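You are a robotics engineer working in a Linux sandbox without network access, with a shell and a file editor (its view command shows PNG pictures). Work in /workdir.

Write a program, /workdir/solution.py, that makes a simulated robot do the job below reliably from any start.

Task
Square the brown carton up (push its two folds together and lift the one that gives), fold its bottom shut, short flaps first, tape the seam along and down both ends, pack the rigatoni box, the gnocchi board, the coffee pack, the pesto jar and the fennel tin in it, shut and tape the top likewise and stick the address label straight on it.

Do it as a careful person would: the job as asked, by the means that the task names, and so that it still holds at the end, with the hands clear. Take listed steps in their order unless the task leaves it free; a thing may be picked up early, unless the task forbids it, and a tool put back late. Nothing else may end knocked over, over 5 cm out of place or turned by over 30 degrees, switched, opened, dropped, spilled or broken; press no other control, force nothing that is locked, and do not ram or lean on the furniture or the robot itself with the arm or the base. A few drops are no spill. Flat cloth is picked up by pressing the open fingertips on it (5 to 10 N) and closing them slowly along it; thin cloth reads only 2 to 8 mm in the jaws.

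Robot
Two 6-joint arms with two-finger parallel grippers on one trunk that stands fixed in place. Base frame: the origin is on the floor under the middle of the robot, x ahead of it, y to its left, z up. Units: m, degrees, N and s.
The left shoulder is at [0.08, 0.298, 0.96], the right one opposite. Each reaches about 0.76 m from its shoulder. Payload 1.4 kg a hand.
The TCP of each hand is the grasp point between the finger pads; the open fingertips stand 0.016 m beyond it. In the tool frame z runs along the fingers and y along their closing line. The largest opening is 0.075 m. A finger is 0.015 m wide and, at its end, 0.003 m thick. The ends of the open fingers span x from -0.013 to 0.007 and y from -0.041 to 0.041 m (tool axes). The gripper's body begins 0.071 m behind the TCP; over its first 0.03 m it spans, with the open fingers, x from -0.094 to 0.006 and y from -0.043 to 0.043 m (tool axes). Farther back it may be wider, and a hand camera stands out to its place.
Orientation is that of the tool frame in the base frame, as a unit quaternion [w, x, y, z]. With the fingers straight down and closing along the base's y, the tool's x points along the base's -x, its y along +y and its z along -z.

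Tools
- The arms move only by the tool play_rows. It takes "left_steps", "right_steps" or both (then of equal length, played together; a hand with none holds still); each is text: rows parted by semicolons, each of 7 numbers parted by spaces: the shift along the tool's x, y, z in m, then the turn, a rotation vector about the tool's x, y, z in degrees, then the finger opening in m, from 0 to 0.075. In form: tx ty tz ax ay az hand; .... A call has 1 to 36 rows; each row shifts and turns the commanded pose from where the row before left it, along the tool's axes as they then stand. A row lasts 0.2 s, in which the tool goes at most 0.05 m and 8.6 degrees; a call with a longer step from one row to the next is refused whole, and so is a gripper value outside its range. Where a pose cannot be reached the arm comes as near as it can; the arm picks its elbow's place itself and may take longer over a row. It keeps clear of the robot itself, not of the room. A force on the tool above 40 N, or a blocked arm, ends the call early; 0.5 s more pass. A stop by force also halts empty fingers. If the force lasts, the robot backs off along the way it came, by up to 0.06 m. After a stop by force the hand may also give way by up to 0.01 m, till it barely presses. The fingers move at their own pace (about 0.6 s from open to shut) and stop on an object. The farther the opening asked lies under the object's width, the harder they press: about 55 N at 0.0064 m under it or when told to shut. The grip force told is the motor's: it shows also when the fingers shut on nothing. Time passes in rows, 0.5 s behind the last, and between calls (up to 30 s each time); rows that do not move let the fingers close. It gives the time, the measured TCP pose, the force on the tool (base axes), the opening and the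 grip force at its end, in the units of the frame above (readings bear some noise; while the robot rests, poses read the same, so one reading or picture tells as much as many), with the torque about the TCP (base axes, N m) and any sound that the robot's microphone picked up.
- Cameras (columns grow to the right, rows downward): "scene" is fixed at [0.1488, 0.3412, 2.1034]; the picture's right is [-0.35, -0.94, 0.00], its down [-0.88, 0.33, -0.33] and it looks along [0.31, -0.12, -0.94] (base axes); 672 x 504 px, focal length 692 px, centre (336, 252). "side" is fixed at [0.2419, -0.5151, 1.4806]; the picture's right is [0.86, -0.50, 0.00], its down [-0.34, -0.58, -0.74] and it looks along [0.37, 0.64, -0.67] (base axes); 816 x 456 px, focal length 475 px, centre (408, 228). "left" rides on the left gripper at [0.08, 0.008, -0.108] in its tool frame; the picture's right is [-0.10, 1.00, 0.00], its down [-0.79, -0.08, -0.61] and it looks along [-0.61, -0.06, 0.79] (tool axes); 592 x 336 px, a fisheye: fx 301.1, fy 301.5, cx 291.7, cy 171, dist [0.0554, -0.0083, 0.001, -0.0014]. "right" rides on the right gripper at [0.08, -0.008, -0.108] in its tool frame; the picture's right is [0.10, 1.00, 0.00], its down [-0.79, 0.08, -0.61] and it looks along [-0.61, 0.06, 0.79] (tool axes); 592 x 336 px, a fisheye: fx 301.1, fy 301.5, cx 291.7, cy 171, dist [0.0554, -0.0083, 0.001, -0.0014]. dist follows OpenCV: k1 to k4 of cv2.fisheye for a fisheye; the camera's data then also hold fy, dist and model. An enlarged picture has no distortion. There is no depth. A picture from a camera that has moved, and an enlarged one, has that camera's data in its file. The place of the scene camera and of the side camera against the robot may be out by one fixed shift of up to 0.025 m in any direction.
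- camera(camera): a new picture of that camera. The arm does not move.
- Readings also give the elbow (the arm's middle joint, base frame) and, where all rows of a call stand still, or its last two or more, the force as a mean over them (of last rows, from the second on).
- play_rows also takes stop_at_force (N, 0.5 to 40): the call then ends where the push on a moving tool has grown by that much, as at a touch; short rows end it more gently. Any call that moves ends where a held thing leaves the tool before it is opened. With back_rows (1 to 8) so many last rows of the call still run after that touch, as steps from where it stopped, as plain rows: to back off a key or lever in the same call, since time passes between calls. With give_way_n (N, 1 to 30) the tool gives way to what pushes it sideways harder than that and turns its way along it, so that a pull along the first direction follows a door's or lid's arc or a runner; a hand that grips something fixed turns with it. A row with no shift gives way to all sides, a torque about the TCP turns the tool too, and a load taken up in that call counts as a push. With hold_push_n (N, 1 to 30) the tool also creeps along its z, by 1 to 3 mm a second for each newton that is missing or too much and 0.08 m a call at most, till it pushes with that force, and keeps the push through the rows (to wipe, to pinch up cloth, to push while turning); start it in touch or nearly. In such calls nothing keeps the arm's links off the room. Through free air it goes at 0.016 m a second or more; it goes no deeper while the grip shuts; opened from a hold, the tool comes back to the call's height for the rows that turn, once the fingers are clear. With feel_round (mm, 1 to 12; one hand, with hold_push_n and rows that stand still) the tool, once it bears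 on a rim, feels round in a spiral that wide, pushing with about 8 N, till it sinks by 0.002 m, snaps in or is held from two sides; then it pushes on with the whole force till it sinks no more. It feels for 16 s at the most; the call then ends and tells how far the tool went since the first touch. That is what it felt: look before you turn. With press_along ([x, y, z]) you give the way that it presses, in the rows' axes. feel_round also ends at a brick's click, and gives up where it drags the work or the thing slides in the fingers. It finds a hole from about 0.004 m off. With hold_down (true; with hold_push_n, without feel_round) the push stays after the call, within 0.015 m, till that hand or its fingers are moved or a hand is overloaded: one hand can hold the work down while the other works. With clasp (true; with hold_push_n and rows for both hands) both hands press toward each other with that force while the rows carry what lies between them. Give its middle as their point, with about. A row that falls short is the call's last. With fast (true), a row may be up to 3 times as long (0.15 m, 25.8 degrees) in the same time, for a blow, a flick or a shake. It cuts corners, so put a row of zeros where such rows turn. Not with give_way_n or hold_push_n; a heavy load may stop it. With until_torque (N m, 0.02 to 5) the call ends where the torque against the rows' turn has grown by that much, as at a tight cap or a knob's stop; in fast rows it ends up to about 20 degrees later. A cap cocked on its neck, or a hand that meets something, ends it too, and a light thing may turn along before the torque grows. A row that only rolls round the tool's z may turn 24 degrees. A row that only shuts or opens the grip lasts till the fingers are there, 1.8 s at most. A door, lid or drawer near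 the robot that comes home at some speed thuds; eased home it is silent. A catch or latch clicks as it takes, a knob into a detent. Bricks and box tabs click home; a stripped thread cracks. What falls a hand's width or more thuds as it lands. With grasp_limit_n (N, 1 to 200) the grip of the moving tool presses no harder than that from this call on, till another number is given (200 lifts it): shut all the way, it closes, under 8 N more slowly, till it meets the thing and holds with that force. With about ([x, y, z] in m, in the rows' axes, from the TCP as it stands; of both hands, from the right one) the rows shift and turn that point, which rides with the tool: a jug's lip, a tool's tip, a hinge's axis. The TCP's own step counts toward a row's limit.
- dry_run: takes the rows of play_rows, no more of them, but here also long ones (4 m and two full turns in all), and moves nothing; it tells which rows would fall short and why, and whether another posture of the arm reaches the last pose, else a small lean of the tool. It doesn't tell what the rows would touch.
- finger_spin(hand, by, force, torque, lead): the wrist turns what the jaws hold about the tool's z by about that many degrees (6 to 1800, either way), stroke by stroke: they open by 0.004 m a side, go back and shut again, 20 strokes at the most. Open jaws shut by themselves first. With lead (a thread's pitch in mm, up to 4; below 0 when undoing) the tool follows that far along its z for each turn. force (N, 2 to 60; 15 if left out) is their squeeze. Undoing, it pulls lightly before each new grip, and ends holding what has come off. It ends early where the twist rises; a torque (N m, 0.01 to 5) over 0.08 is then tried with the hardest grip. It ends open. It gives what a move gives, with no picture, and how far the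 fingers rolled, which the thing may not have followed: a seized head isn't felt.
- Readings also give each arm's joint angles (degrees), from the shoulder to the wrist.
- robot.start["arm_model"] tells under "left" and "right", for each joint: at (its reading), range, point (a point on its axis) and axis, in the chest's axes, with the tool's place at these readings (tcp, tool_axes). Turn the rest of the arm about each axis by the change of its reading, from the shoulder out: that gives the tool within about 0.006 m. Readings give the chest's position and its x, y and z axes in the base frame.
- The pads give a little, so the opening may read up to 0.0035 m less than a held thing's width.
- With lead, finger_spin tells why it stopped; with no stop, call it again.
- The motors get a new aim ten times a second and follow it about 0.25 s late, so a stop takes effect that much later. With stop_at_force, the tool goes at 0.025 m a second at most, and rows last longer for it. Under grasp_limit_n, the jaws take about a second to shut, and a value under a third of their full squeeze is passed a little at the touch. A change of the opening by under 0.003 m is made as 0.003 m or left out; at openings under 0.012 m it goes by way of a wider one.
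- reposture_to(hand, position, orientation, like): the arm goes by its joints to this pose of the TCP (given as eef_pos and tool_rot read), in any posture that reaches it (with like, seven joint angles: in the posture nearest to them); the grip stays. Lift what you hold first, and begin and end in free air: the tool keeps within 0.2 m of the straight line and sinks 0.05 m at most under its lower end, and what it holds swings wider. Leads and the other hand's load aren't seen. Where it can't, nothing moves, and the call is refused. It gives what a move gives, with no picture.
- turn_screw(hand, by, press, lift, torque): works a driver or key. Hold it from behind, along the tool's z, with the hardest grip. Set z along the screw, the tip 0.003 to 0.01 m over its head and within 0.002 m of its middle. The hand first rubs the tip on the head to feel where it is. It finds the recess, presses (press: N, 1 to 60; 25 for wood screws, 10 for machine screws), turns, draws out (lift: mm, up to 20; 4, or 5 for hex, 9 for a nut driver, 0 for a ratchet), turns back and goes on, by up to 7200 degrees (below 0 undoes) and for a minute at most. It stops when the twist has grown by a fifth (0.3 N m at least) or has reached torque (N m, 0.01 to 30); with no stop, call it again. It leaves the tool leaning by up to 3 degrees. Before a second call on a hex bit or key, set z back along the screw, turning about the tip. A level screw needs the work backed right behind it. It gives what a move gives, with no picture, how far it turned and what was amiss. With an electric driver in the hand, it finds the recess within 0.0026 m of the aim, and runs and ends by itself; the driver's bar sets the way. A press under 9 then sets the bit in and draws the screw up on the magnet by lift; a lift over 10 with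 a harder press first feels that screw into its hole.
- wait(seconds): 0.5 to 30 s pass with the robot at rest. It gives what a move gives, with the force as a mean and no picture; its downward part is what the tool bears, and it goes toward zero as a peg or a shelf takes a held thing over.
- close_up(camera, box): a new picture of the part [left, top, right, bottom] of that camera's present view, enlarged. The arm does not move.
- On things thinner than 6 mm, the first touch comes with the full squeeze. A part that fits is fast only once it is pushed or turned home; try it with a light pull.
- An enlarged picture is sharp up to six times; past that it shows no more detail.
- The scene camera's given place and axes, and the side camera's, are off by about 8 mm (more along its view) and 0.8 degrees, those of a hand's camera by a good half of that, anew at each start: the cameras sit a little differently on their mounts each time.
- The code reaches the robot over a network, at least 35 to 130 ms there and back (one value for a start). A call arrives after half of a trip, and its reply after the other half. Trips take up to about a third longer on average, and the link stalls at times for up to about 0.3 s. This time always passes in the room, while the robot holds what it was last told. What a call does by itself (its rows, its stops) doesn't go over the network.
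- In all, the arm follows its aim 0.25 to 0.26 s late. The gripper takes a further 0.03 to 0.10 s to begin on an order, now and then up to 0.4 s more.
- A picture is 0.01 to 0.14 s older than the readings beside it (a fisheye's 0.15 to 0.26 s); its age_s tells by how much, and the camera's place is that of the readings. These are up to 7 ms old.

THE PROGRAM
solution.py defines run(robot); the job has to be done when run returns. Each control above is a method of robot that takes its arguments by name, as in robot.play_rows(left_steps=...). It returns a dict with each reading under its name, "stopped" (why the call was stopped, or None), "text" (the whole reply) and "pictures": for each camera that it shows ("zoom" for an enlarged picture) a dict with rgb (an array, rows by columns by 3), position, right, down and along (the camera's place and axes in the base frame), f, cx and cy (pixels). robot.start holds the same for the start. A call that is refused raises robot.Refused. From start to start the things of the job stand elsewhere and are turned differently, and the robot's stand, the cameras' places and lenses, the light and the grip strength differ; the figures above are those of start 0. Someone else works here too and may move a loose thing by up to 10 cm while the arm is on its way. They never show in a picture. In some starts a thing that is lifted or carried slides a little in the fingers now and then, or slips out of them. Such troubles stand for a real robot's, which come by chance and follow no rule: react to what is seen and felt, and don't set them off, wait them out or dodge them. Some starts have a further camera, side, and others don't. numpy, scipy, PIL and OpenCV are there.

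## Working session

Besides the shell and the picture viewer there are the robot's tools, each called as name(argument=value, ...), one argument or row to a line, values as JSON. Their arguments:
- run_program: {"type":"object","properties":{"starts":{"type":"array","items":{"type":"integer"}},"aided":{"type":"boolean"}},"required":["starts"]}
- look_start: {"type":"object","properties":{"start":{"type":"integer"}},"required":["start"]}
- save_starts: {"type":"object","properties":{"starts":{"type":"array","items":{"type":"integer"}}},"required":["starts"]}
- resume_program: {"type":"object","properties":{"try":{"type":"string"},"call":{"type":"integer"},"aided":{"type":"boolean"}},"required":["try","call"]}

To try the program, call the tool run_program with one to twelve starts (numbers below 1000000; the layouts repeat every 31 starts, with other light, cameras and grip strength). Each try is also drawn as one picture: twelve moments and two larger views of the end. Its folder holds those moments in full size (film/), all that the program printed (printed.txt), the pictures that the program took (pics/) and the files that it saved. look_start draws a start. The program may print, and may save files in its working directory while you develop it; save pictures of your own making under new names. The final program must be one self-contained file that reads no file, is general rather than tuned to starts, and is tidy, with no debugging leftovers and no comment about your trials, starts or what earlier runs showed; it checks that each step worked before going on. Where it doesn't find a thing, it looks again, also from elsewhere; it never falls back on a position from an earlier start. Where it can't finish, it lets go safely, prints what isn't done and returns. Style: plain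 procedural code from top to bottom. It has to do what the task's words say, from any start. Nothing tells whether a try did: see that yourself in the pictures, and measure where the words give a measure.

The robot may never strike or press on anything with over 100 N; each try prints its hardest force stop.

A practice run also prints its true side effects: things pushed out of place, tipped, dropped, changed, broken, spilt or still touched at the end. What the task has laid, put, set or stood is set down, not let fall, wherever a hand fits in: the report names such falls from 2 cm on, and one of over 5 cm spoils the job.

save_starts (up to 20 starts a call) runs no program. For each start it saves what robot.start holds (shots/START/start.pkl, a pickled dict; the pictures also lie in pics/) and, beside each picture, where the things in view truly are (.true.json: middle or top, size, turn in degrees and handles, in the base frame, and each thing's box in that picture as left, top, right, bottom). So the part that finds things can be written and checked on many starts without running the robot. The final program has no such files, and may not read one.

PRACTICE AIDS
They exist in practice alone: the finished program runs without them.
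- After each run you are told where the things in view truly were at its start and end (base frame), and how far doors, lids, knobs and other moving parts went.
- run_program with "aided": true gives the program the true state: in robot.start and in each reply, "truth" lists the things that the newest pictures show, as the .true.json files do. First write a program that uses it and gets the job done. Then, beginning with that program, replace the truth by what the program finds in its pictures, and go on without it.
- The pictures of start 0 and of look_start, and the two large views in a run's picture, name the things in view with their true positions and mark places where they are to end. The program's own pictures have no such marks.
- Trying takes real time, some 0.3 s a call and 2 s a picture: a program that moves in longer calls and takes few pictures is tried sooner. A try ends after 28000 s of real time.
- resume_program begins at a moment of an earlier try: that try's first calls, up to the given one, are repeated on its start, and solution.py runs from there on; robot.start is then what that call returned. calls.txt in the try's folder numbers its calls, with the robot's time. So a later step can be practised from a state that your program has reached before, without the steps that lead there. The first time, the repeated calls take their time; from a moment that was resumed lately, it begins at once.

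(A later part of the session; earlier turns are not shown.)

run_program(
  starts=[0,3,5,7,9,14,22,28],
  aided=true,
)

```text
start 0: the program ran to its end; ended at 492 s after 238 calls; force stops 0; side effects: none; picture: runs/060_start0/film.png
truly, at the start (base frame, m): brown carton middle [0.51, 0.055, 0.742], turned -90.0 degrees; rigatoni box middle [0.392, 0.335, 0.761], turned -127.0 degrees; brown carton inside top [0.46, 0.055, 0.828], turned -90.0 degrees; gnocchi board middle [0.677, 0.38, 0.748], turned -179.0 degrees; coffee pack middle [0.508, 0.471, 0.76], turned 57.0 degrees; pesto jar middle [0.547, 0.235, 0.766], turned -143.0 degrees; fennel tin middle [0.698, 0.462, 0.76], turned 166.0 degrees; address label middle [0.735, -0.2, 0.815], turned -90.0 degrees; brown carton front bottom flap middle [0.411, 0.055, 0.742], turned to 0.0 degrees (shut 90.0, open 0.0); brown carton back bottom flap middle [0.411, -0.115, 0.752], turned to 0.0 degrees (shut 90.0, open 0.0); brown carton left bottom flap middle [0.415, 0.09, 0.749], turned to 0.0 degrees (shut 90.0, open 0.0); brown carton right bottom flap middle [0.415, -0.15, 0.745], turned to -0.0 degrees (shut 90.0, open 0.0); brown carton back wall middle [0.51, -0.115, 0.752], turned to 178.0 degrees (shut 90.0, open 0.0); brown carton left wall middle [0.51, 0.09, 0.749], turned to 2.0 degrees (shut 90.0, open 0.0); brown carton right wall middle [0.51, -0.15, 0.745], turned to 2.0 degrees (shut 90.0, open 0.0); brown carton front top flap middle [0.609, 0.055, 0.742], turned to 0.0 degrees (shut 90.0, open 0.0)
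truly, at the end (base frame, m): brown carton middle [0.405, -0.077, 0.915], turned -97.0 degrees; rigatoni box middle [0.392, 0.335, 0.761], turned -127.0 degrees; brown carton inside top [0.455, -0.083, 0.829], turned -97.0 degrees; gnocchi board middle [0.677, 0.38, 0.748], turned -179.0 degrees; coffee pack middle [0.508, 0.471, 0.76], turned 57.0 degrees; pesto jar middle [0.546, 0.238, 0.766], turned -144.0 degrees; fennel tin middle [0.698, 0.462, 0.76], turned 166.0 degrees; address label middle [0.735, -0.2, 0.815], turned -90.0 degrees; brown carton right top flap middle [0.297, -0.188, 0.829], turned to 0.2 degrees (shut 90.0, open 0.0); brown carton front top flap middle [0.307, -0.066, 0.915], turned to 0.1 degrees (shut 90.0, open 0.0); brown carton right wall middle [0.391, -0.199, 0.828], turned to 89.8 degrees (shut 90.0, open 0.0); brown carton left top flap middle [0.325, 0.053, 0.828], turned to 1.1 degrees (shut 90.0, open 0.0); brown carton right bottom flap middle [0.448, -0.162, 0.829], turned to 89.9 degrees (shut 90.0, open 0.0); brown carton back top flap middle [0.307, -0.067, 0.742], turned to 0.8 degrees (shut 90.0, open 0.0); brown carton front bottom flap middle [0.46, -0.084, 0.872], turned to 90.2 degrees (shut 90.0, open 0.0); brown carton left wall middle [0.419, 0.043, 0.828], turned to 89.8 degrees (shut 90.0, open 0.0)
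truly, parts that move: brown carton front bottom flap turns from 90 (shut) to 0 (open) degrees: 0 at the start, 0 to 90.3 on the way, 90.2 at the end; brown carton back bottom flap turns from 90 (shut) to 0 (open) degrees: 0 at the start, 0 to 90.3 on the way, 90.2 at the end; brown carton left bottom flap turns from 90 (shut) to 0 (open) degrees: 0 at the start, 0 to 116.8 on the way, 89.9 at the end; brown carton right bottom flap turns from 90 (shut) to 0 (open) degrees: -0 at the start, -0 to 118.4 on the way, 89.9 at the end; brown carton back wall turns from 90 (shut) to 0 (open) degrees: 178 at the start, 45 to 178 on the way, 90.3 at the end; brown carton left wall turns from 90 (shut) to 0 (open) degrees: 2 at the start, 2 to 135 on the way, 89.8 at the end; brown carton right wall turns from 90 (shut) to 0 (open) degrees: 2 at the start, 2 to 135 on the way, 89.8 at the end; brown carton front top flap turns from 90 (shut) to 0 (open) degrees: 0 at the start, -0.1 to 1.2 on the way, 0.1 at the end
Not done (the carton is not to be seen as it should stand): turning it over, packing, folding the top, taping the top, sticking the label on.

start 3: the program ran to its end; ended at 823 s after 429 calls; force stops 0; side effects: pp pesto was dropped, not set down; pesto jar was let fall 5 cm into its place; picture: runs/060_start3/film.png
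truly, at the start (base frame, m): rigatoni box middle [0.389, 0.36, 0.761], turned 102.0 degrees; brown carton inside top [0.446, -0.006, 0.828], turned -100.0 degrees; gnocchi board middle [0.657, 0.364, 0.748], turned 31.0 degrees; coffee pack middle [0.524, 0.454, 0.76], turned -57.0 degrees; pesto jar middle [0.6, 0.185, 0.766], turned -52.0 degrees; fennel tin middle [0.737, 0.151, 0.76], turned 175.0 degrees; address label middle [0.764, -0.175, 0.815], turned -126.0 degrees; brown carton back bottom flap middle [0.369, -0.165, 0.752], turned to 0.0 degrees (shut 90.0, open 0.0); brown carton front bottom flap middle [0.398, 0.002, 0.742], turned to 0.0 degrees (shut 90.0, open 0.0); brown carton left bottom flap middle [0.408, 0.036, 0.749], turned to 0.0 degrees (shut 90.0, open 0.0); brown carton right bottom flap middle [0.367, -0.201, 0.745], turned to -0.0 degrees (shut 90.0, open 0.0); brown carton back wall middle [0.467, -0.182, 0.752], turned to 178.0 degrees (shut 90.0, open 0.0); brown carton left wall middle [0.501, 0.02, 0.749], turned to 2.0 degrees (shut 90.0, open 0.0); brown carton right wall middle [0.461, -0.217, 0.745], turned to 2.0 degrees (shut 90.0, open 0.0); brown carton back top flap middle [0.564, -0.199, 0.752], turned to 0.0 degrees (shut 90.0, open 0.0); brown carton front top flap middle [0.593, -0.031, 0.742], turned to 0.0 degrees (shut 90.0, open 0.0)
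truly, at the end (base frame, m): brown carton middle [0.528, -0.166, 0.797], turned -89.0 degrees; rigatoni box middle [0.492, -0.188, 0.768], turned 88.0 degrees; brown carton inside top [0.442, -0.167, 0.748], turned -89.0 degrees; gnocchi board middle [0.421, -0.187, 0.794], turned -87.0 degrees; coffee pack middle [0.422, -0.192, 0.766], turned -88.0 degrees; pesto jar middle [0.458, 0.079, 0.765], turned -41.0 degrees; fennel tin middle [0.484, -0.095, 0.767], turned -134.0 degrees; address label middle [0.764, -0.175, 0.815], turned -126.0 degrees; brown carton back top flap middle [0.355, -0.169, 0.896], turned to 0.9 degrees (shut 90.0, open 0.0); brown carton right top flap middle [0.444, -0.289, 0.892], turned to 0.0 degrees (shut 90.0, open 0.0); brown carton back wall middle [0.355, -0.169, 0.797], turned to 90.4 degrees (shut 90.0, open 0.0); brown carton right wall middle [0.443, -0.289, 0.797], turned to 89.6 degrees (shut 90.0, open 0.0); brown carton back bottom flap middle [0.398, -0.169, 0.742], turned to 90.1 degrees (shut 90.0, open 0.0); brown carton left top flap middle [0.439, -0.046, 0.892], turned to 1.1 degrees (shut 90.0, open 0.0); brown carton right bottom flap middle [0.443, -0.246, 0.746], turned to 89.9 degrees (shut 90.0, open 0.0); brown carton front top flap middle [0.528, -0.166, 0.896], turned to 0.8 degrees (shut 90.0, open 0.0)
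truly, parts that move: brown carton back bottom flap turns from 90 (shut) to 0 (open) degrees: 0 at the start, 0 to 90.3 on the way, 90.1 at the end; brown carton front bottom flap turns from 90 (shut) to 0 (open) degrees: 0 at the start, 0 to 90.3 on the way, 90.1 at the end; brown carton left bottom flap turns from 90 (shut) to 0 (open) degrees: 0 at the start, 0 to 117 on the way, 89.9 at the end; brown carton right bottom flap turns from 90 (shut) to 0 (open) degrees: -0 at the start, -0 to 117.9 on the way, 89.9 at the end; brown carton back wall turns from 90 (shut) to 0 (open) degrees: 178 at the start, 45 to 178 on the way, 90.4 at the end; brown carton left wall turns from 90 (shut) to 0 (open) degrees: 2 at the start, 2 to 135 on the way, 89.6 at the end; brown carton right wall turns from 90 (shut) to 0 (open) degrees: 2 at the start, 2 to 135 on the way, 89.6 at the end; brown carton back top flap turns from 90 (shut) to 0 (open) degrees: 0 at the start, -2.2 to 2.3 on the way, 0.9 at the end
Stopped: the gnocchi board is not where it was seen
Stopped: stopped in row 4 (right hand): the held thing left the tool; the commanded pose is now the measured one
Stopped: the fennel tin is not where it was seen
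Not done (not packed: pesto jar): packing, folding the top, taping the top, sticking the label on.

start 5: the program ran to its end; ended at 616 s after 333 calls; force stops 0; side effects: none; picture: runs/060_start5/film.png
truly, at the start (base frame, m): brown carton middle [0.411, -0.04, 0.742], turned -81.0 degrees; rigatoni box middle [0.316, 0.289, 0.761], turned 110.0 degrees; brown carton inside top [0.362, -0.048, 0.828], turned -81.0 degrees; gnocchi board middle [0.551, 0.234, 0.748], turned 78.0 degrees; coffee pack middle [0.479, 0.403, 0.76], turned 135.0 degrees; pesto jar middle [0.35, 0.148, 0.766], turned -111.0 degrees; fennel tin middle [0.453, 0.223, 0.76], turned -18.0 degrees; address label middle [0.717, -0.269, 0.815], turned -60.0 degrees; brown carton front bottom flap middle [0.313, -0.055, 0.742], turned to 0.0 degrees (shut 90.0, open 0.0); brown carton left bottom flap middle [0.312, -0.02, 0.749], turned to 0.0 degrees (shut 90.0, open 0.0); brown carton back bottom flap middle [0.339, -0.223, 0.752], turned to 0.0 degrees (shut 90.0, open 0.0); brown carton left wall middle [0.405, -0.005, 0.749], turned to 2.0 degrees (shut 90.0, open 0.0); brown carton back wall middle [0.437, -0.208, 0.752], turned to 178.0 degrees (shut 90.0, open 0.0); brown carton front top flap middle [0.508, -0.025, 0.742], turned to 0.0 degrees (shut 90.0, open 0.0); brown carton left top flap middle [0.499, 0.009, 0.749], turned to 0.0 degrees (shut 90.0, open 0.0); brown carton back top flap middle [0.534, -0.193, 0.752], turned to 0.0 degrees (shut 90.0, open 0.0)
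truly, at the end (base frame, m): brown carton middle [0.526, -0.169, 0.797], turned -89.0 degrees; rigatoni box middle [0.475, -0.198, 0.768], turned 98.0 degrees; brown carton inside top [0.439, -0.17, 0.748], turned -89.0 degrees; gnocchi board middle [0.551, 0.234, 0.748], turned 78.0 degrees; coffee pack middle [0.386, 0.078, 0.76], turned 160.0 degrees; pesto jar middle [0.482, -0.104, 0.774], turned -80.0 degrees; fennel tin middle [0.412, -0.101, 0.767], turned 34.0 degrees; address label middle [0.717, -0.269, 0.815], turned -60.0 degrees; brown carton back top flap middle [0.352, -0.172, 0.896], turned to 0.2 degrees (shut 90.0, open 0.0); brown carton right top flap middle [0.441, -0.292, 0.892], turned to -0.0 degrees (shut 90.0, open 0.0); brown carton back wall middle [0.352, -0.172, 0.797], turned to 90.2 degrees (shut 90.0, open 0.0); brown carton right wall middle [0.441, -0.292, 0.797], turned to 89.8 degrees (shut 90.0, open 0.0); brown carton back bottom flap middle [0.395, -0.171, 0.742], turned to 90.1 degrees (shut 90.0, open 0.0); brown carton left top flap middle [0.437, -0.049, 0.892], turned to 1.2 degrees (shut 90.0, open 0.0); brown carton right bottom flap middle [0.44, -0.249, 0.746], turned to 89.8 degrees (shut 90.0, open 0.0); red tape gun middle [0.389, -0.468, 0.769], turned 12.0 degrees
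truly, parts that move: brown carton front bottom flap turns from 90 (shut) to 0 (open) degrees: 0 at the start, 0 to 90.3 on the way, 90.1 at the end; brown carton left bottom flap turns from 90 (shut) to 0 (open) degrees: 0 at the start, 0 to 116.6 on the way, 89.8 at the end; brown carton back bottom flap turns from 90 (shut) to 0 (open) degrees: 0 at the start, 0 to 90.3 on the way, 90.1 at the end; brown carton left wall turns from 90 (shut) to 0 (open) degrees: 2 at the start, 2 to 135 on the way, 89.8 at the end; brown carton back wall turns from 90 (shut) to 0 (open) degrees: 178 at the start, 45 to 178 on the way, 90.2 at the end; brown carton front top flap turns from 90 (shut) to 0 (open) degrees: 0 at the start, 0 to 1.2 on the way, 0.8 at the end; brown carton left top flap turns from 90 (shut) to 0 (open) degrees: 0 at the start, 0 to 3.6 on the way, 1.2 at the end; brown carton back top flap turns from 90 (shut) to 0 (open) degrees: 0 at the start, -2.5 to 1.4 on the way, 0.2 at the end
Not done (stopped in row 9 (left hand): the arm was blocked (forearm on something outside); the commanded pose is now the measured one): packing, folding the top, taping the top, sticking the label on.

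start 7: the program ran to its end; ended at 552 s after 293 calls; force stops 0; side effects: none; picture: runs/060_start7/film.png
truly, at the start (base frame, m): rigatoni box middle [0.367, 0.136, 0.761], turned -170.0 degrees; brown carton inside top [0.372, -0.113, 0.828], turned -101.0 degrees; gnocchi board middle [0.416, 0.263, 0.748], turned 7.0 degrees; coffee pack middle [0.626, -0.042, 0.76], turned -127.0 degrees; pesto jar middle [0.566, 0.331, 0.766], turned -179.0 degrees; fennel tin middle [0.57, 0.213, 0.76], turned 171.0 degrees; address label middle [0.676, -0.366, 0.815], turned -107.0 degrees; brown carton front bottom flap middle [0.324, -0.103, 0.742], turned to 0.0 degrees (shut 90.0, open 0.0); brown carton left bottom flap middle [0.335, -0.069, 0.749], turned to 0.0 degrees (shut 90.0, open 0.0); brown carton back bottom flap middle [0.291, -0.27, 0.752], turned to 0.0 degrees (shut 90.0, open 0.0); brown carton left wall middle [0.428, -0.088, 0.749], turned to 2.0 degrees (shut 90.0, open 0.0); brown carton right bottom flap middle [0.288, -0.305, 0.745], turned to -0.0 degrees (shut 90.0, open 0.0); brown carton back wall middle [0.388, -0.289, 0.752], turned to 178.0 degrees (shut 90.0, open 0.0); brown carton right wall middle [0.381, -0.324, 0.745], turned to 2.0 degrees (shut 90.0, open 0.0); brown carton front top flap middle [0.518, -0.141, 0.742], turned to 0.0 degrees (shut 90.0, open 0.0); brown carton left top flap middle [0.521, -0.106, 0.749], turned to 0.0 degrees (shut 90.0, open 0.0)
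truly, at the end (base frame, m): brown carton middle [0.361, -0.074, 0.915], turned -88.0 degrees; rigatoni box middle [0.367, 0.136, 0.761], turned -170.0 degrees; brown carton inside top [0.411, -0.073, 0.829], turned -88.0 degrees; gnocchi board middle [0.416, 0.263, 0.748], turned 7.0 degrees; coffee pack middle [0.626, -0.042, 0.76], turned -127.0 degrees; pesto jar middle [0.566, 0.331, 0.766], turned -179.0 degrees; fennel tin middle [0.57, 0.213, 0.76], turned 171.0 degrees; address label middle [0.676, -0.366, 0.815], turned -107.0 degrees; brown carton right top flap middle [0.27, -0.199, 0.829], turned to -0.0 degrees (shut 90.0, open 0.0); brown carton front top flap middle [0.262, -0.077, 0.915], turned to 0.4 degrees (shut 90.0, open 0.0); brown carton right wall middle [0.365, -0.196, 0.828], turned to 89.9 degrees (shut 90.0, open 0.0); brown carton left top flap middle [0.263, 0.044, 0.828], turned to 1.2 degrees (shut 90.0, open 0.0); brown carton right bottom flap middle [0.415, -0.151, 0.829], turned to 89.9 degrees (shut 90.0, open 0.0); brown carton back top flap middle [0.262, -0.077, 0.743], turned to 1.0 degrees (shut 90.0, open 0.0); brown carton front bottom flap middle [0.417, -0.072, 0.872], turned to 90.2 degrees (shut 90.0, open 0.0); brown carton left wall middle [0.358, 0.048, 0.828], turned to 89.9 degrees (shut 90.0, open 0.0)
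truly, parts that move: brown carton front bottom flap turns from 90 (shut) to 0 (open) degrees: 0 at the start, 0 to 90.3 on the way, 90.2 at the end; brown carton left bottom flap turns from 90 (shut) to 0 (open) degrees: 0 at the start, 0 to 118.1 on the way, 89.9 at the end; brown carton back bottom flap turns from 90 (shut) to 0 (open) degrees: 0 at the start, 0 to 90.3 on the way, 90.2 at the end; brown carton left wall turns from 90 (shut) to 0 (open) degrees: 2 at the start, 2 to 135 on the way, 89.9 at the end; brown carton right bottom flap turns from 90 (shut) to 0 (open) degrees: -0 at the start, -0 to 115.9 on the way, 89.9 at the end; brown carton back wall turns from 90 (shut) to 0 (open) degrees: 178 at the start, 45 to 178 on the way, 90.1 at the end; brown carton right wall turns from 90 (shut) to 0 (open) degrees: 2 at the start, 2 to 135 on the way, 89.9 at the end; brown carton front top flap turns from 90 (shut) to 0 (open) degrees: 0 at the start, 0 to 1.3 on the way, 0.4 at the end
Stopped: out of reach
Stopped: out of reach
Stopped: out of reach
Stopped: out of reach
Not done (the carton does not get onto its bottom): turning it over, packing, folding the top, taping the top, sticking the label on.

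start 9: the program ran to its end; ended at 478 s after 251 calls; force stops 0; side effects: none; picture: runs/060_start9/film.png
truly, at the start (base frame, m): brown carton middle [0.41, -0.045, 0.742], turned -90.0 degrees; rigatoni box middle [0.591, 0.324, 0.761], turned 10.0 degrees; brown carton inside top [0.36, -0.045, 0.828], turned -90.0 degrees; gnocchi board middle [0.455, 0.44, 0.748], turned 12.0 degrees; coffee pack middle [0.386, 0.341, 0.76], turned -20.0 degrees; pesto jar middle [0.605, 0.144, 0.766], turned 67.0 degrees; fennel tin middle [0.623, 0.008, 0.76], turned -145.0 degrees; address label middle [0.635, -0.3, 0.815], turned -90.0 degrees; red tape gun middle [0.439, -0.466, 0.769], turned 10.0 degrees; brown carton right bottom flap middle [0.315, -0.25, 0.745], turned to -0.0 degrees (shut 90.0, open 0.0); brown carton back bottom flap middle [0.311, -0.215, 0.752], turned to 0.0 degrees (shut 90.0, open 0.0); brown carton left bottom flap middle [0.315, -0.01, 0.749], turned to 0.0 degrees (shut 90.0, open 0.0); brown carton right wall middle [0.41, -0.25, 0.745], turned to 2.0 degrees (shut 90.0, open 0.0); brown carton left wall middle [0.41, -0.01, 0.749], turned to 2.0 degrees (shut 90.0, open 0.0); brown carton back wall middle [0.41, -0.215, 0.752], turned to 178.0 degrees (shut 90.0, open 0.0); brown carton front bottom flap middle [0.311, -0.045, 0.742], turned to 0.0 degrees (shut 90.0, open 0.0)
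truly, at the end (base frame, m): brown carton middle [0.518, -0.169, 0.797], turned -90.0 degrees; rigatoni box middle [0.591, 0.324, 0.761], turned 10.0 degrees; brown carton inside top [0.431, -0.169, 0.748], turned -90.0 degrees; gnocchi board middle [0.455, 0.44, 0.748], turned 12.0 degrees; coffee pack middle [0.378, 0.06, 0.76], turned -20.0 degrees; pesto jar middle [0.605, 0.144, 0.766], turned 67.0 degrees; fennel tin middle [0.623, 0.008, 0.76], turned -145.0 degrees; address label middle [0.635, -0.3, 0.815], turned -90.0 degrees; brown carton back top flap middle [0.345, -0.168, 0.896], turned to 1.0 degrees (shut 90.0, open 0.0); brown carton right top flap middle [0.431, -0.291, 0.892], turned to -0.0 degrees (shut 90.0, open 0.0); brown carton back wall middle [0.344, -0.168, 0.797], turned to 90.1 degrees (shut 90.0, open 0.0); brown carton right wall middle [0.43, -0.291, 0.797], turned to 89.9 degrees (shut 90.0, open 0.0); brown carton back bottom flap middle [0.387, -0.169, 0.742], turned to 90.2 degrees (shut 90.0, open 0.0); brown carton right bottom flap middle [0.431, -0.247, 0.746], turned to 89.9 degrees (shut 90.0, open 0.0); brown carton left top flap middle [0.432, -0.048, 0.892], turned to 1.2 degrees (shut 90.0, open 0.0); brown carton front top flap middle [0.518, -0.169, 0.896], turned to 0.2 degrees (shut 90.0, open 0.0)
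truly, parts that move: brown carton right bottom flap turns from 90 (shut) to 0 (open) degrees: -0 at the start, -0 to 118.6 on the way, 89.9 at the end; brown carton back bottom flap turns from 90 (shut) to 0 (open) degrees: 0 at the start, 0 to 90.3 on the way, 90.2 at the end; brown carton left bottom flap turns from 90 (shut) to 0 (open) degrees: 0 at the start, 0 to 117.6 on the way, 89.9 at the end; brown carton right wall turns from 90 (shut) to 0 (open) degrees: 2 at the start, 2 to 135 on the way, 89.9 at the end; brown carton left wall turns from 90 (shut) to 0 (open) degrees: 2 at the start, 2 to 135 on the way, 89.9 at the end; brown carton back wall turns from 90 (shut) to 0 (open) degrees: 178 at the start, 45 to 178 on the way, 90.1 at the end; brown carton front bottom flap turns from 90 (shut) to 0 (open) degrees: 0 at the start, 0 to 90.3 on the way, 90.2 at the end; brown carton back top flap turns from 90 (shut) to 0 (open) degrees: 0 at the start, -2.5 to 2 on the way, 1 at the end
Not done (stopped in row 8 (left hand): the arm was blocked (forearm on something outside); the commanded pose is now the measured one): packing, folding the top, taping the top, sticking the label on.

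start 14: the program ran to its end; ended at 879 s after 461 calls; force stops 0; side effects: none; picture: runs/060_start14/film.png
truly, at the start (base frame, m): brown carton middle [0.474, 0.041, 0.742], turned -84.0 degrees; rigatoni box middle [0.462, 0.321, 0.761], turned -91.0 degrees; brown carton inside top [0.425, 0.036, 0.828], turned -84.0 degrees; gnocchi board middle [0.69, 0.194, 0.748], turned -21.0 degrees; coffee pack middle [0.657, 0.316, 0.76], turned -80.0 degrees; pesto jar middle [0.467, 0.461, 0.766], turned -75.0 degrees; fennel tin middle [0.559, 0.473, 0.76], turned 50.0 degrees; address label middle [0.818, -0.253, 0.815], turned -104.0 degrees; brown carton front bottom flap middle [0.376, 0.032, 0.742], turned to 0.0 degrees (shut 90.0, open 0.0); brown carton left bottom flap middle [0.376, 0.067, 0.749], turned to 0.0 degrees (shut 90.0, open 0.0); brown carton back bottom flap middle [0.392, -0.138, 0.752], turned to 0.0 degrees (shut 90.0, open 0.0); brown carton right bottom flap middle [0.4, -0.172, 0.745], turned to -0.0 degrees (shut 90.0, open 0.0); brown carton left wall middle [0.471, 0.076, 0.749], turned to 2.0 degrees (shut 90.0, open 0.0); brown carton back wall middle [0.491, -0.128, 0.752], turned to 178.0 degrees (shut 90.0, open 0.0); brown carton right wall middle [0.494, -0.163, 0.745], turned to 2.0 degrees (shut 90.0, open 0.0); brown carton left top flap middle [0.565, 0.085, 0.749], turned to 0.0 degrees (shut 90.0, open 0.0)
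truly, at the end (base frame, m): brown carton middle [0.531, -0.044, 0.797], turned -41.0 degrees; rigatoni box middle [0.522, -0.094, 0.768], turned 139.0 degrees; brown carton inside top [0.474, -0.11, 0.748], turned -41.0 degrees; gnocchi board middle [0.475, -0.141, 0.794], turned -43.0 degrees; coffee pack middle [0.477, -0.142, 0.766], turned -42.0 degrees; pesto jar middle [0.458, -0.031, 0.774], turned -80.0 degrees; fennel tin middle [0.408, -0.082, 0.767], turned 45.0 degrees; address label middle [0.818, -0.253, 0.815], turned -104.0 degrees; brown carton back top flap middle [0.439, -0.15, 0.88], turned to 52.2 degrees (shut 90.0, open 0.0); brown carton back wall middle [0.417, -0.175, 0.797], turned to 90.2 degrees (shut 90.0, open 0.0); brown carton left top flap middle [0.414, -0.058, 0.851], turned to 87.5 degrees (shut 90.0, open 0.0); brown carton left wall middle [0.382, -0.03, 0.797], turned to 89.8 degrees (shut 90.0, open 0.0); brown carton back bottom flap middle [0.445, -0.143, 0.742], turned to 90.0 degrees (shut 90.0, open 0.0); brown carton right top flap middle [0.533, -0.162, 0.851], turned to 87.5 degrees (shut 90.0, open 0.0); brown carton front top flap middle [0.508, -0.07, 0.879], turned to 52.5 degrees (shut 90.0, open 0.0); brown carton left bottom flap middle [0.414, -0.058, 0.745], turned to 89.7 degrees (shut 90.0, open 0.0)
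truly, parts that move: brown carton front bottom flap turns from 90 (shut) to 0 (open) degrees: 0 at the start, 0 to 90.3 on the way, 90 at the end; brown carton left bottom flap turns from 90 (shut) to 0 (open) degrees: 0 at the start, 0 to 117.7 on the way, 89.7 at the end; brown carton back bottom flap turns from 90 (shut) to 0 (open) degrees: 0 at the start, 0 to 90.3 on the way, 90 at the end; brown carton right bottom flap turns from 90 (shut) to 0 (open) degrees: -0 at the start, -0 to 112.4 on the way, 89.7 at the end; brown carton left wall turns from 90 (shut) to 0 (open) degrees: 2 at the start, 2 to 135 on the way, 89.8 at the end; brown carton back wall turns from 90 (shut) to 0 (open) degrees: 178 at the start, 45 to 178 on the way, 90.2 at the end; brown carton right wall turns from 90 (shut) to 0 (open) degrees: 2 at the start, 2 to 135 on the way, 89.8 at the end; brown carton left top flap turns from 90 (shut) to 0 (open) degrees: 0 at the start, 0 to 118.6 on the way, 87.5 at the end
Not done (the tape gun was not found): taping the top, sticking the label on.

start 22: the program ran to its end; ended at 1065 s after 567 calls; force stops 0; side effects: none; picture: runs/060_start22/film.png
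truly, at the start (base frame, m): brown carton middle [0.409, 0.064, 0.742], turned -70.0 degrees; rigatoni box middle [0.621, 0.21, 0.761], turned 69.0 degrees; brown carton inside top [0.362, 0.047, 0.828], turned -70.0 degrees; gnocchi board middle [0.446, 0.341, 0.748], turned -155.0 degrees; coffee pack middle [0.593, 0.39, 0.76], turned 7.0 degrees; pesto jar middle [0.301, 0.316, 0.766], turned 14.0 degrees; fennel tin middle [0.53, 0.247, 0.76], turned -178.0 degrees; address label middle [0.726, -0.185, 0.815], turned -124.0 degrees; red tape gun middle [0.439, -0.416, 0.769], turned 10.0 degrees; brown carton left wall middle [0.396, 0.097, 0.749], turned to 2.0 degrees (shut 90.0, open 0.0); brown carton left bottom flap middle [0.307, 0.064, 0.749], turned to 0.0 degrees (shut 90.0, open 0.0); brown carton left top flap middle [0.485, 0.13, 0.749], turned to 0.0 degrees (shut 90.0, open 0.0); brown carton right bottom flap middle [0.391, -0.161, 0.745], turned to -0.0 degrees (shut 90.0, open 0.0); brown carton front bottom flap middle [0.316, 0.03, 0.742], turned to 0.0 degrees (shut 90.0, open 0.0); brown carton back bottom flap middle [0.375, -0.129, 0.752], turned to 0.0 degrees (shut 90.0, open 0.0); brown carton front top flap middle [0.501, 0.099, 0.742], turned to 0.0 degrees (shut 90.0, open 0.0)
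truly, at the end (base frame, m): brown carton middle [0.487, -0.017, 0.797], turned -145.0 degrees; rigatoni box middle [0.404, 0.056, 0.784], turned -145.0 degrees; brown carton inside top [0.437, 0.054, 0.748], turned -145.0 degrees; gnocchi board middle [0.405, 0.056, 0.755], turned 35.0 degrees; coffee pack middle [0.448, 0.002, 0.766], turned -147.0 degrees; pesto jar middle [0.518, 0.05, 0.774], turned 44.0 degrees; fennel tin middle [0.477, 0.108, 0.767], turned 175.0 degrees; address label middle [0.46, 0.018, 0.855], turned -54.0 degrees; brown carton back wall middle [0.386, 0.125, 0.797], turned to 90.2 degrees (shut 90.0, open 0.0); brown carton back top flap middle [0.411, 0.09, 0.853], turned to 90.2 degrees (shut 90.0, open 0.0); brown carton right wall middle [0.337, -0.016, 0.797], turned to 89.8 degrees (shut 90.0, open 0.0); brown carton right top flap middle [0.372, 0.009, 0.849], turned to 89.9 degrees (shut 90.0, open 0.0); red tape gun middle [0.44, -0.42, 0.769], turned 29.0 degrees; brown carton back bottom flap middle [0.411, 0.09, 0.742], turned to 90.0 degrees (shut 90.0, open 0.0); brown carton left top flap middle [0.501, 0.099, 0.849], turned to 89.9 degrees (shut 90.0, open 0.0); brown carton front top flap middle [0.462, 0.018, 0.853], turned to 90.2 degrees (shut 90.0, open 0.0)
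truly, parts that move: brown carton left wall turns from 90 (shut) to 0 (open) degrees: 2 at the start, 2 to 135 on the way, 89.8 at the end; brown carton left bottom flap turns from 90 (shut) to 0 (open) degrees: 0 at the start, 0 to 118.5 on the way, 89.7 at the end; brown carton left top flap turns from 90 (shut) to 0 (open) degrees: 0 at the start, 0 to 117.4 on the way, 89.9 at the end; brown carton right bottom flap turns from 90 (shut) to 0 (open) degrees: -0 at the start, -0 to 115.1 on the way, 89.7 at the end; brown carton front bottom flap turns from 90 (shut) to 0 (open) degrees: 0 at the start, 0 to 90.3 on the way, 90 at the end; brown carton back bottom flap turns from 90 (shut) to 0 (open) degrees: 0 at the start, 0 to 90.3 on the way, 90 at the end; brown carton front top flap turns from 90 (shut) to 0 (open) degrees: 0 at the start, -0.2 to 90.3 on the way, 90.2 at the end; brown carton back wall turns from 90 (shut) to 0 (open) degrees: 178 at the start, 45 to 178 on the way, 90.2 at the end
Stopped: the coffee pack is not where it was seen
Stopped: out of reach

start 28: the program ran to its end; ended at 1139 s after 580 calls; force stops 0; side effects: none; picture: runs/060_start28/film.png
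truly, at the start (base frame, m): brown carton middle [0.377, 0.035, 0.742], turned -62.0 degrees; rigatoni box middle [0.656, 0.341, 0.761], turned 91.0 degrees; brown carton inside top [0.333, 0.012, 0.828], turned -62.0 degrees; gnocchi board middle [0.353, 0.26, 0.748], turned -65.0 degrees; coffee pack middle [0.578, 0.114, 0.76], turned -71.0 degrees; pesto jar middle [0.508, 0.337, 0.766], turned -14.0 degrees; fennel tin middle [0.504, 0.448, 0.76], turned -93.0 degrees; address label middle [0.725, -0.209, 0.815], turned -85.0 degrees; brown carton front bottom flap middle [0.289, -0.011, 0.742], turned to 0.0 degrees (shut 90.0, open 0.0); brown carton left bottom flap middle [0.276, 0.022, 0.749], turned to 0.0 degrees (shut 90.0, open 0.0); brown carton back bottom flap middle [0.368, -0.162, 0.752], turned to 0.0 degrees (shut 90.0, open 0.0); brown carton left wall middle [0.36, 0.066, 0.749], turned to 2.0 degrees (shut 90.0, open 0.0); brown carton right bottom flap middle [0.387, -0.191, 0.745], turned to -0.0 degrees (shut 90.0, open 0.0); brown carton back wall middle [0.455, -0.116, 0.752], turned to 178.0 degrees (shut 90.0, open 0.0); brown carton left top flap middle [0.445, 0.11, 0.749], turned to 0.0 degrees (shut 90.0, open 0.0); brown carton right wall middle [0.472, -0.147, 0.745], turned to 2.0 degrees (shut 90.0, open 0.0)
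truly, at the end (base frame, m): brown carton middle [0.49, -0.124, 0.797], turned -144.0 degrees; rigatoni box middle [0.404, -0.051, 0.784], turned -142.0 degrees; brown carton inside top [0.439, -0.054, 0.748], turned -144.0 degrees; gnocchi board middle [0.401, -0.053, 0.755], turned -144.0 degrees; coffee pack middle [0.443, -0.107, 0.766], turned -145.0 degrees; pesto jar middle [0.478, 0.007, 0.774], turned -10.0 degrees; fennel tin middle [0.519, -0.047, 0.767], turned -157.0 degrees; address label middle [0.448, -0.088, 0.855], turned -53.0 degrees; brown carton right wall middle [0.34, -0.126, 0.797], turned to 89.8 degrees (shut 90.0, open 0.0); brown carton right top flap middle [0.375, -0.101, 0.849], turned to 89.9 degrees (shut 90.0, open 0.0); brown carton right bottom flap middle [0.375, -0.101, 0.745], turned to 89.7 degrees (shut 90.0, open 0.0); brown carton front top flap middle [0.465, -0.089, 0.853], turned to 90.2 degrees (shut 90.0, open 0.0); brown carton back top flap middle [0.412, -0.019, 0.853], turned to 90.2 degrees (shut 90.0, open 0.0); brown carton back wall middle [0.387, 0.016, 0.797], turned to 90.2 degrees (shut 90.0, open 0.0); red tape gun middle [0.445, -0.418, 0.769], turned 27.0 degrees; brown carton front bottom flap middle [0.465, -0.089, 0.742], turned to 90.0 degrees (shut 90.0, open 0.0)
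truly, parts that move: brown carton front bottom flap turns from 90 (shut) to 0 (open) degrees: 0 at the start, 0 to 90.3 on the way, 90 at the end; brown carton left bottom flap turns from 90 (shut) to 0 (open) degrees: 0 at the start, 0 to 118 on the way, 89.7 at the end; brown carton back bottom flap turns from 90 (shut) to 0 (open) degrees: 0 at the start, 0 to 90.3 on the way, 90 at the end; brown carton left wall turns from 90 (shut) to 0 (open) degrees: 2 at the start, 2 to 135 on the way, 89.8 at the end; brown carton right bottom flap turns from 90 (shut) to 0 (open) degrees: -0 at the start, -0 to 118.7 on the way, 89.7 at the end; brown carton back wall turns from 90 (shut) to 0 (open) degrees: 178 at the start, 45 to 178 on the way, 90.2 at the end; brown carton left top flap turns from 90 (shut) to 0 (open) degrees: 0 at the start, 0 to 116.8 on the way, 89.9 at the end; brown carton right wall turns from 90 (shut) to 0 (open) degrees: 2 at the start, 2 to 135 on the way, 89.8 at the end
Stopped: the fingers did not get round the gnocchi board
```

```bash
cd /workdir; ls; ls runs | tail -12; wc -l kin.py mot.py see.py plan.py job.py pack.py dev.py x.py f4.py; cat lg.sh; cat f4.py
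```

```text
a1.py
a2.py
a3.py
ana.py
bak1
build.py
cal.pkl
cal.py
cal2.pkl
cal2.py
cal3.py
cal4.py
col.py
dev.py
dry.py
dry2.py
e1.py
e10.py
e11.py
e12.py
e13.py
e14.py
e15.py
e16.py
e17.py
e18.py
e19.py
e2.py
e20.py
e21.py
e22.py
e23.py
e24.py
e25.py
e3.py
e4.py
e5.py
e6.py
e7.py
e8.py
e8b.py
e8c.py
e9.py
ed.py
f1.py
f2.py
f3.py
f4.py
g1.py
g1d.py
gen.py
job.py
job_old.py
job_v2.py
job_v3.py
kin.py
lay.py
lg.sh
log.txt
mont.py
mot.py
pack.py
parts.txt
pics
plan.py
rs.sh
runs
see.py
sh.sh
shots
slot.py
solution.py
start0
t.py
tab.py
tcal.pkl
tcal.py
tr.sh
util.py
v
vloc.py
x.py
058_start5
059_start0
059_start14
059_start5
060_start0
060_start14
060_start22
060_start28
060_start3
060_start5
060_start7
060_start9
  100 kin.py
  211 mot.py
  395 see.py
  156 plan.py
  637 job.py
  352 pack.py
  123 dev.py
    0 x.py
    3 f4.py
 1977 total
#!/bin/bash
N=${1:-$(ls /workdir/runs | sort | tail -1 | cut -d_ -f1)}
for d in /workdir/runs/$(printf %03d $((10#$N)))_*; do echo -n "== ${d##*start}: "; grep -av "${2:-^cal\|^[0-9]*:[a-z][a-z0-9]*$\|^goods$}" $d/log.txt | sed 's/  */ /g; s/\. / /g; s/\.\]/]/g; s/\[ /[/g' | cut -c1-150 | paste -sd'|' | sed 's/|/; /g'; done; date
def main(robot):
    PEEK[0]=("hang","hooked","pinch","taken","label0","label1","label2","label3","half","down")
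    whole(robot)
```

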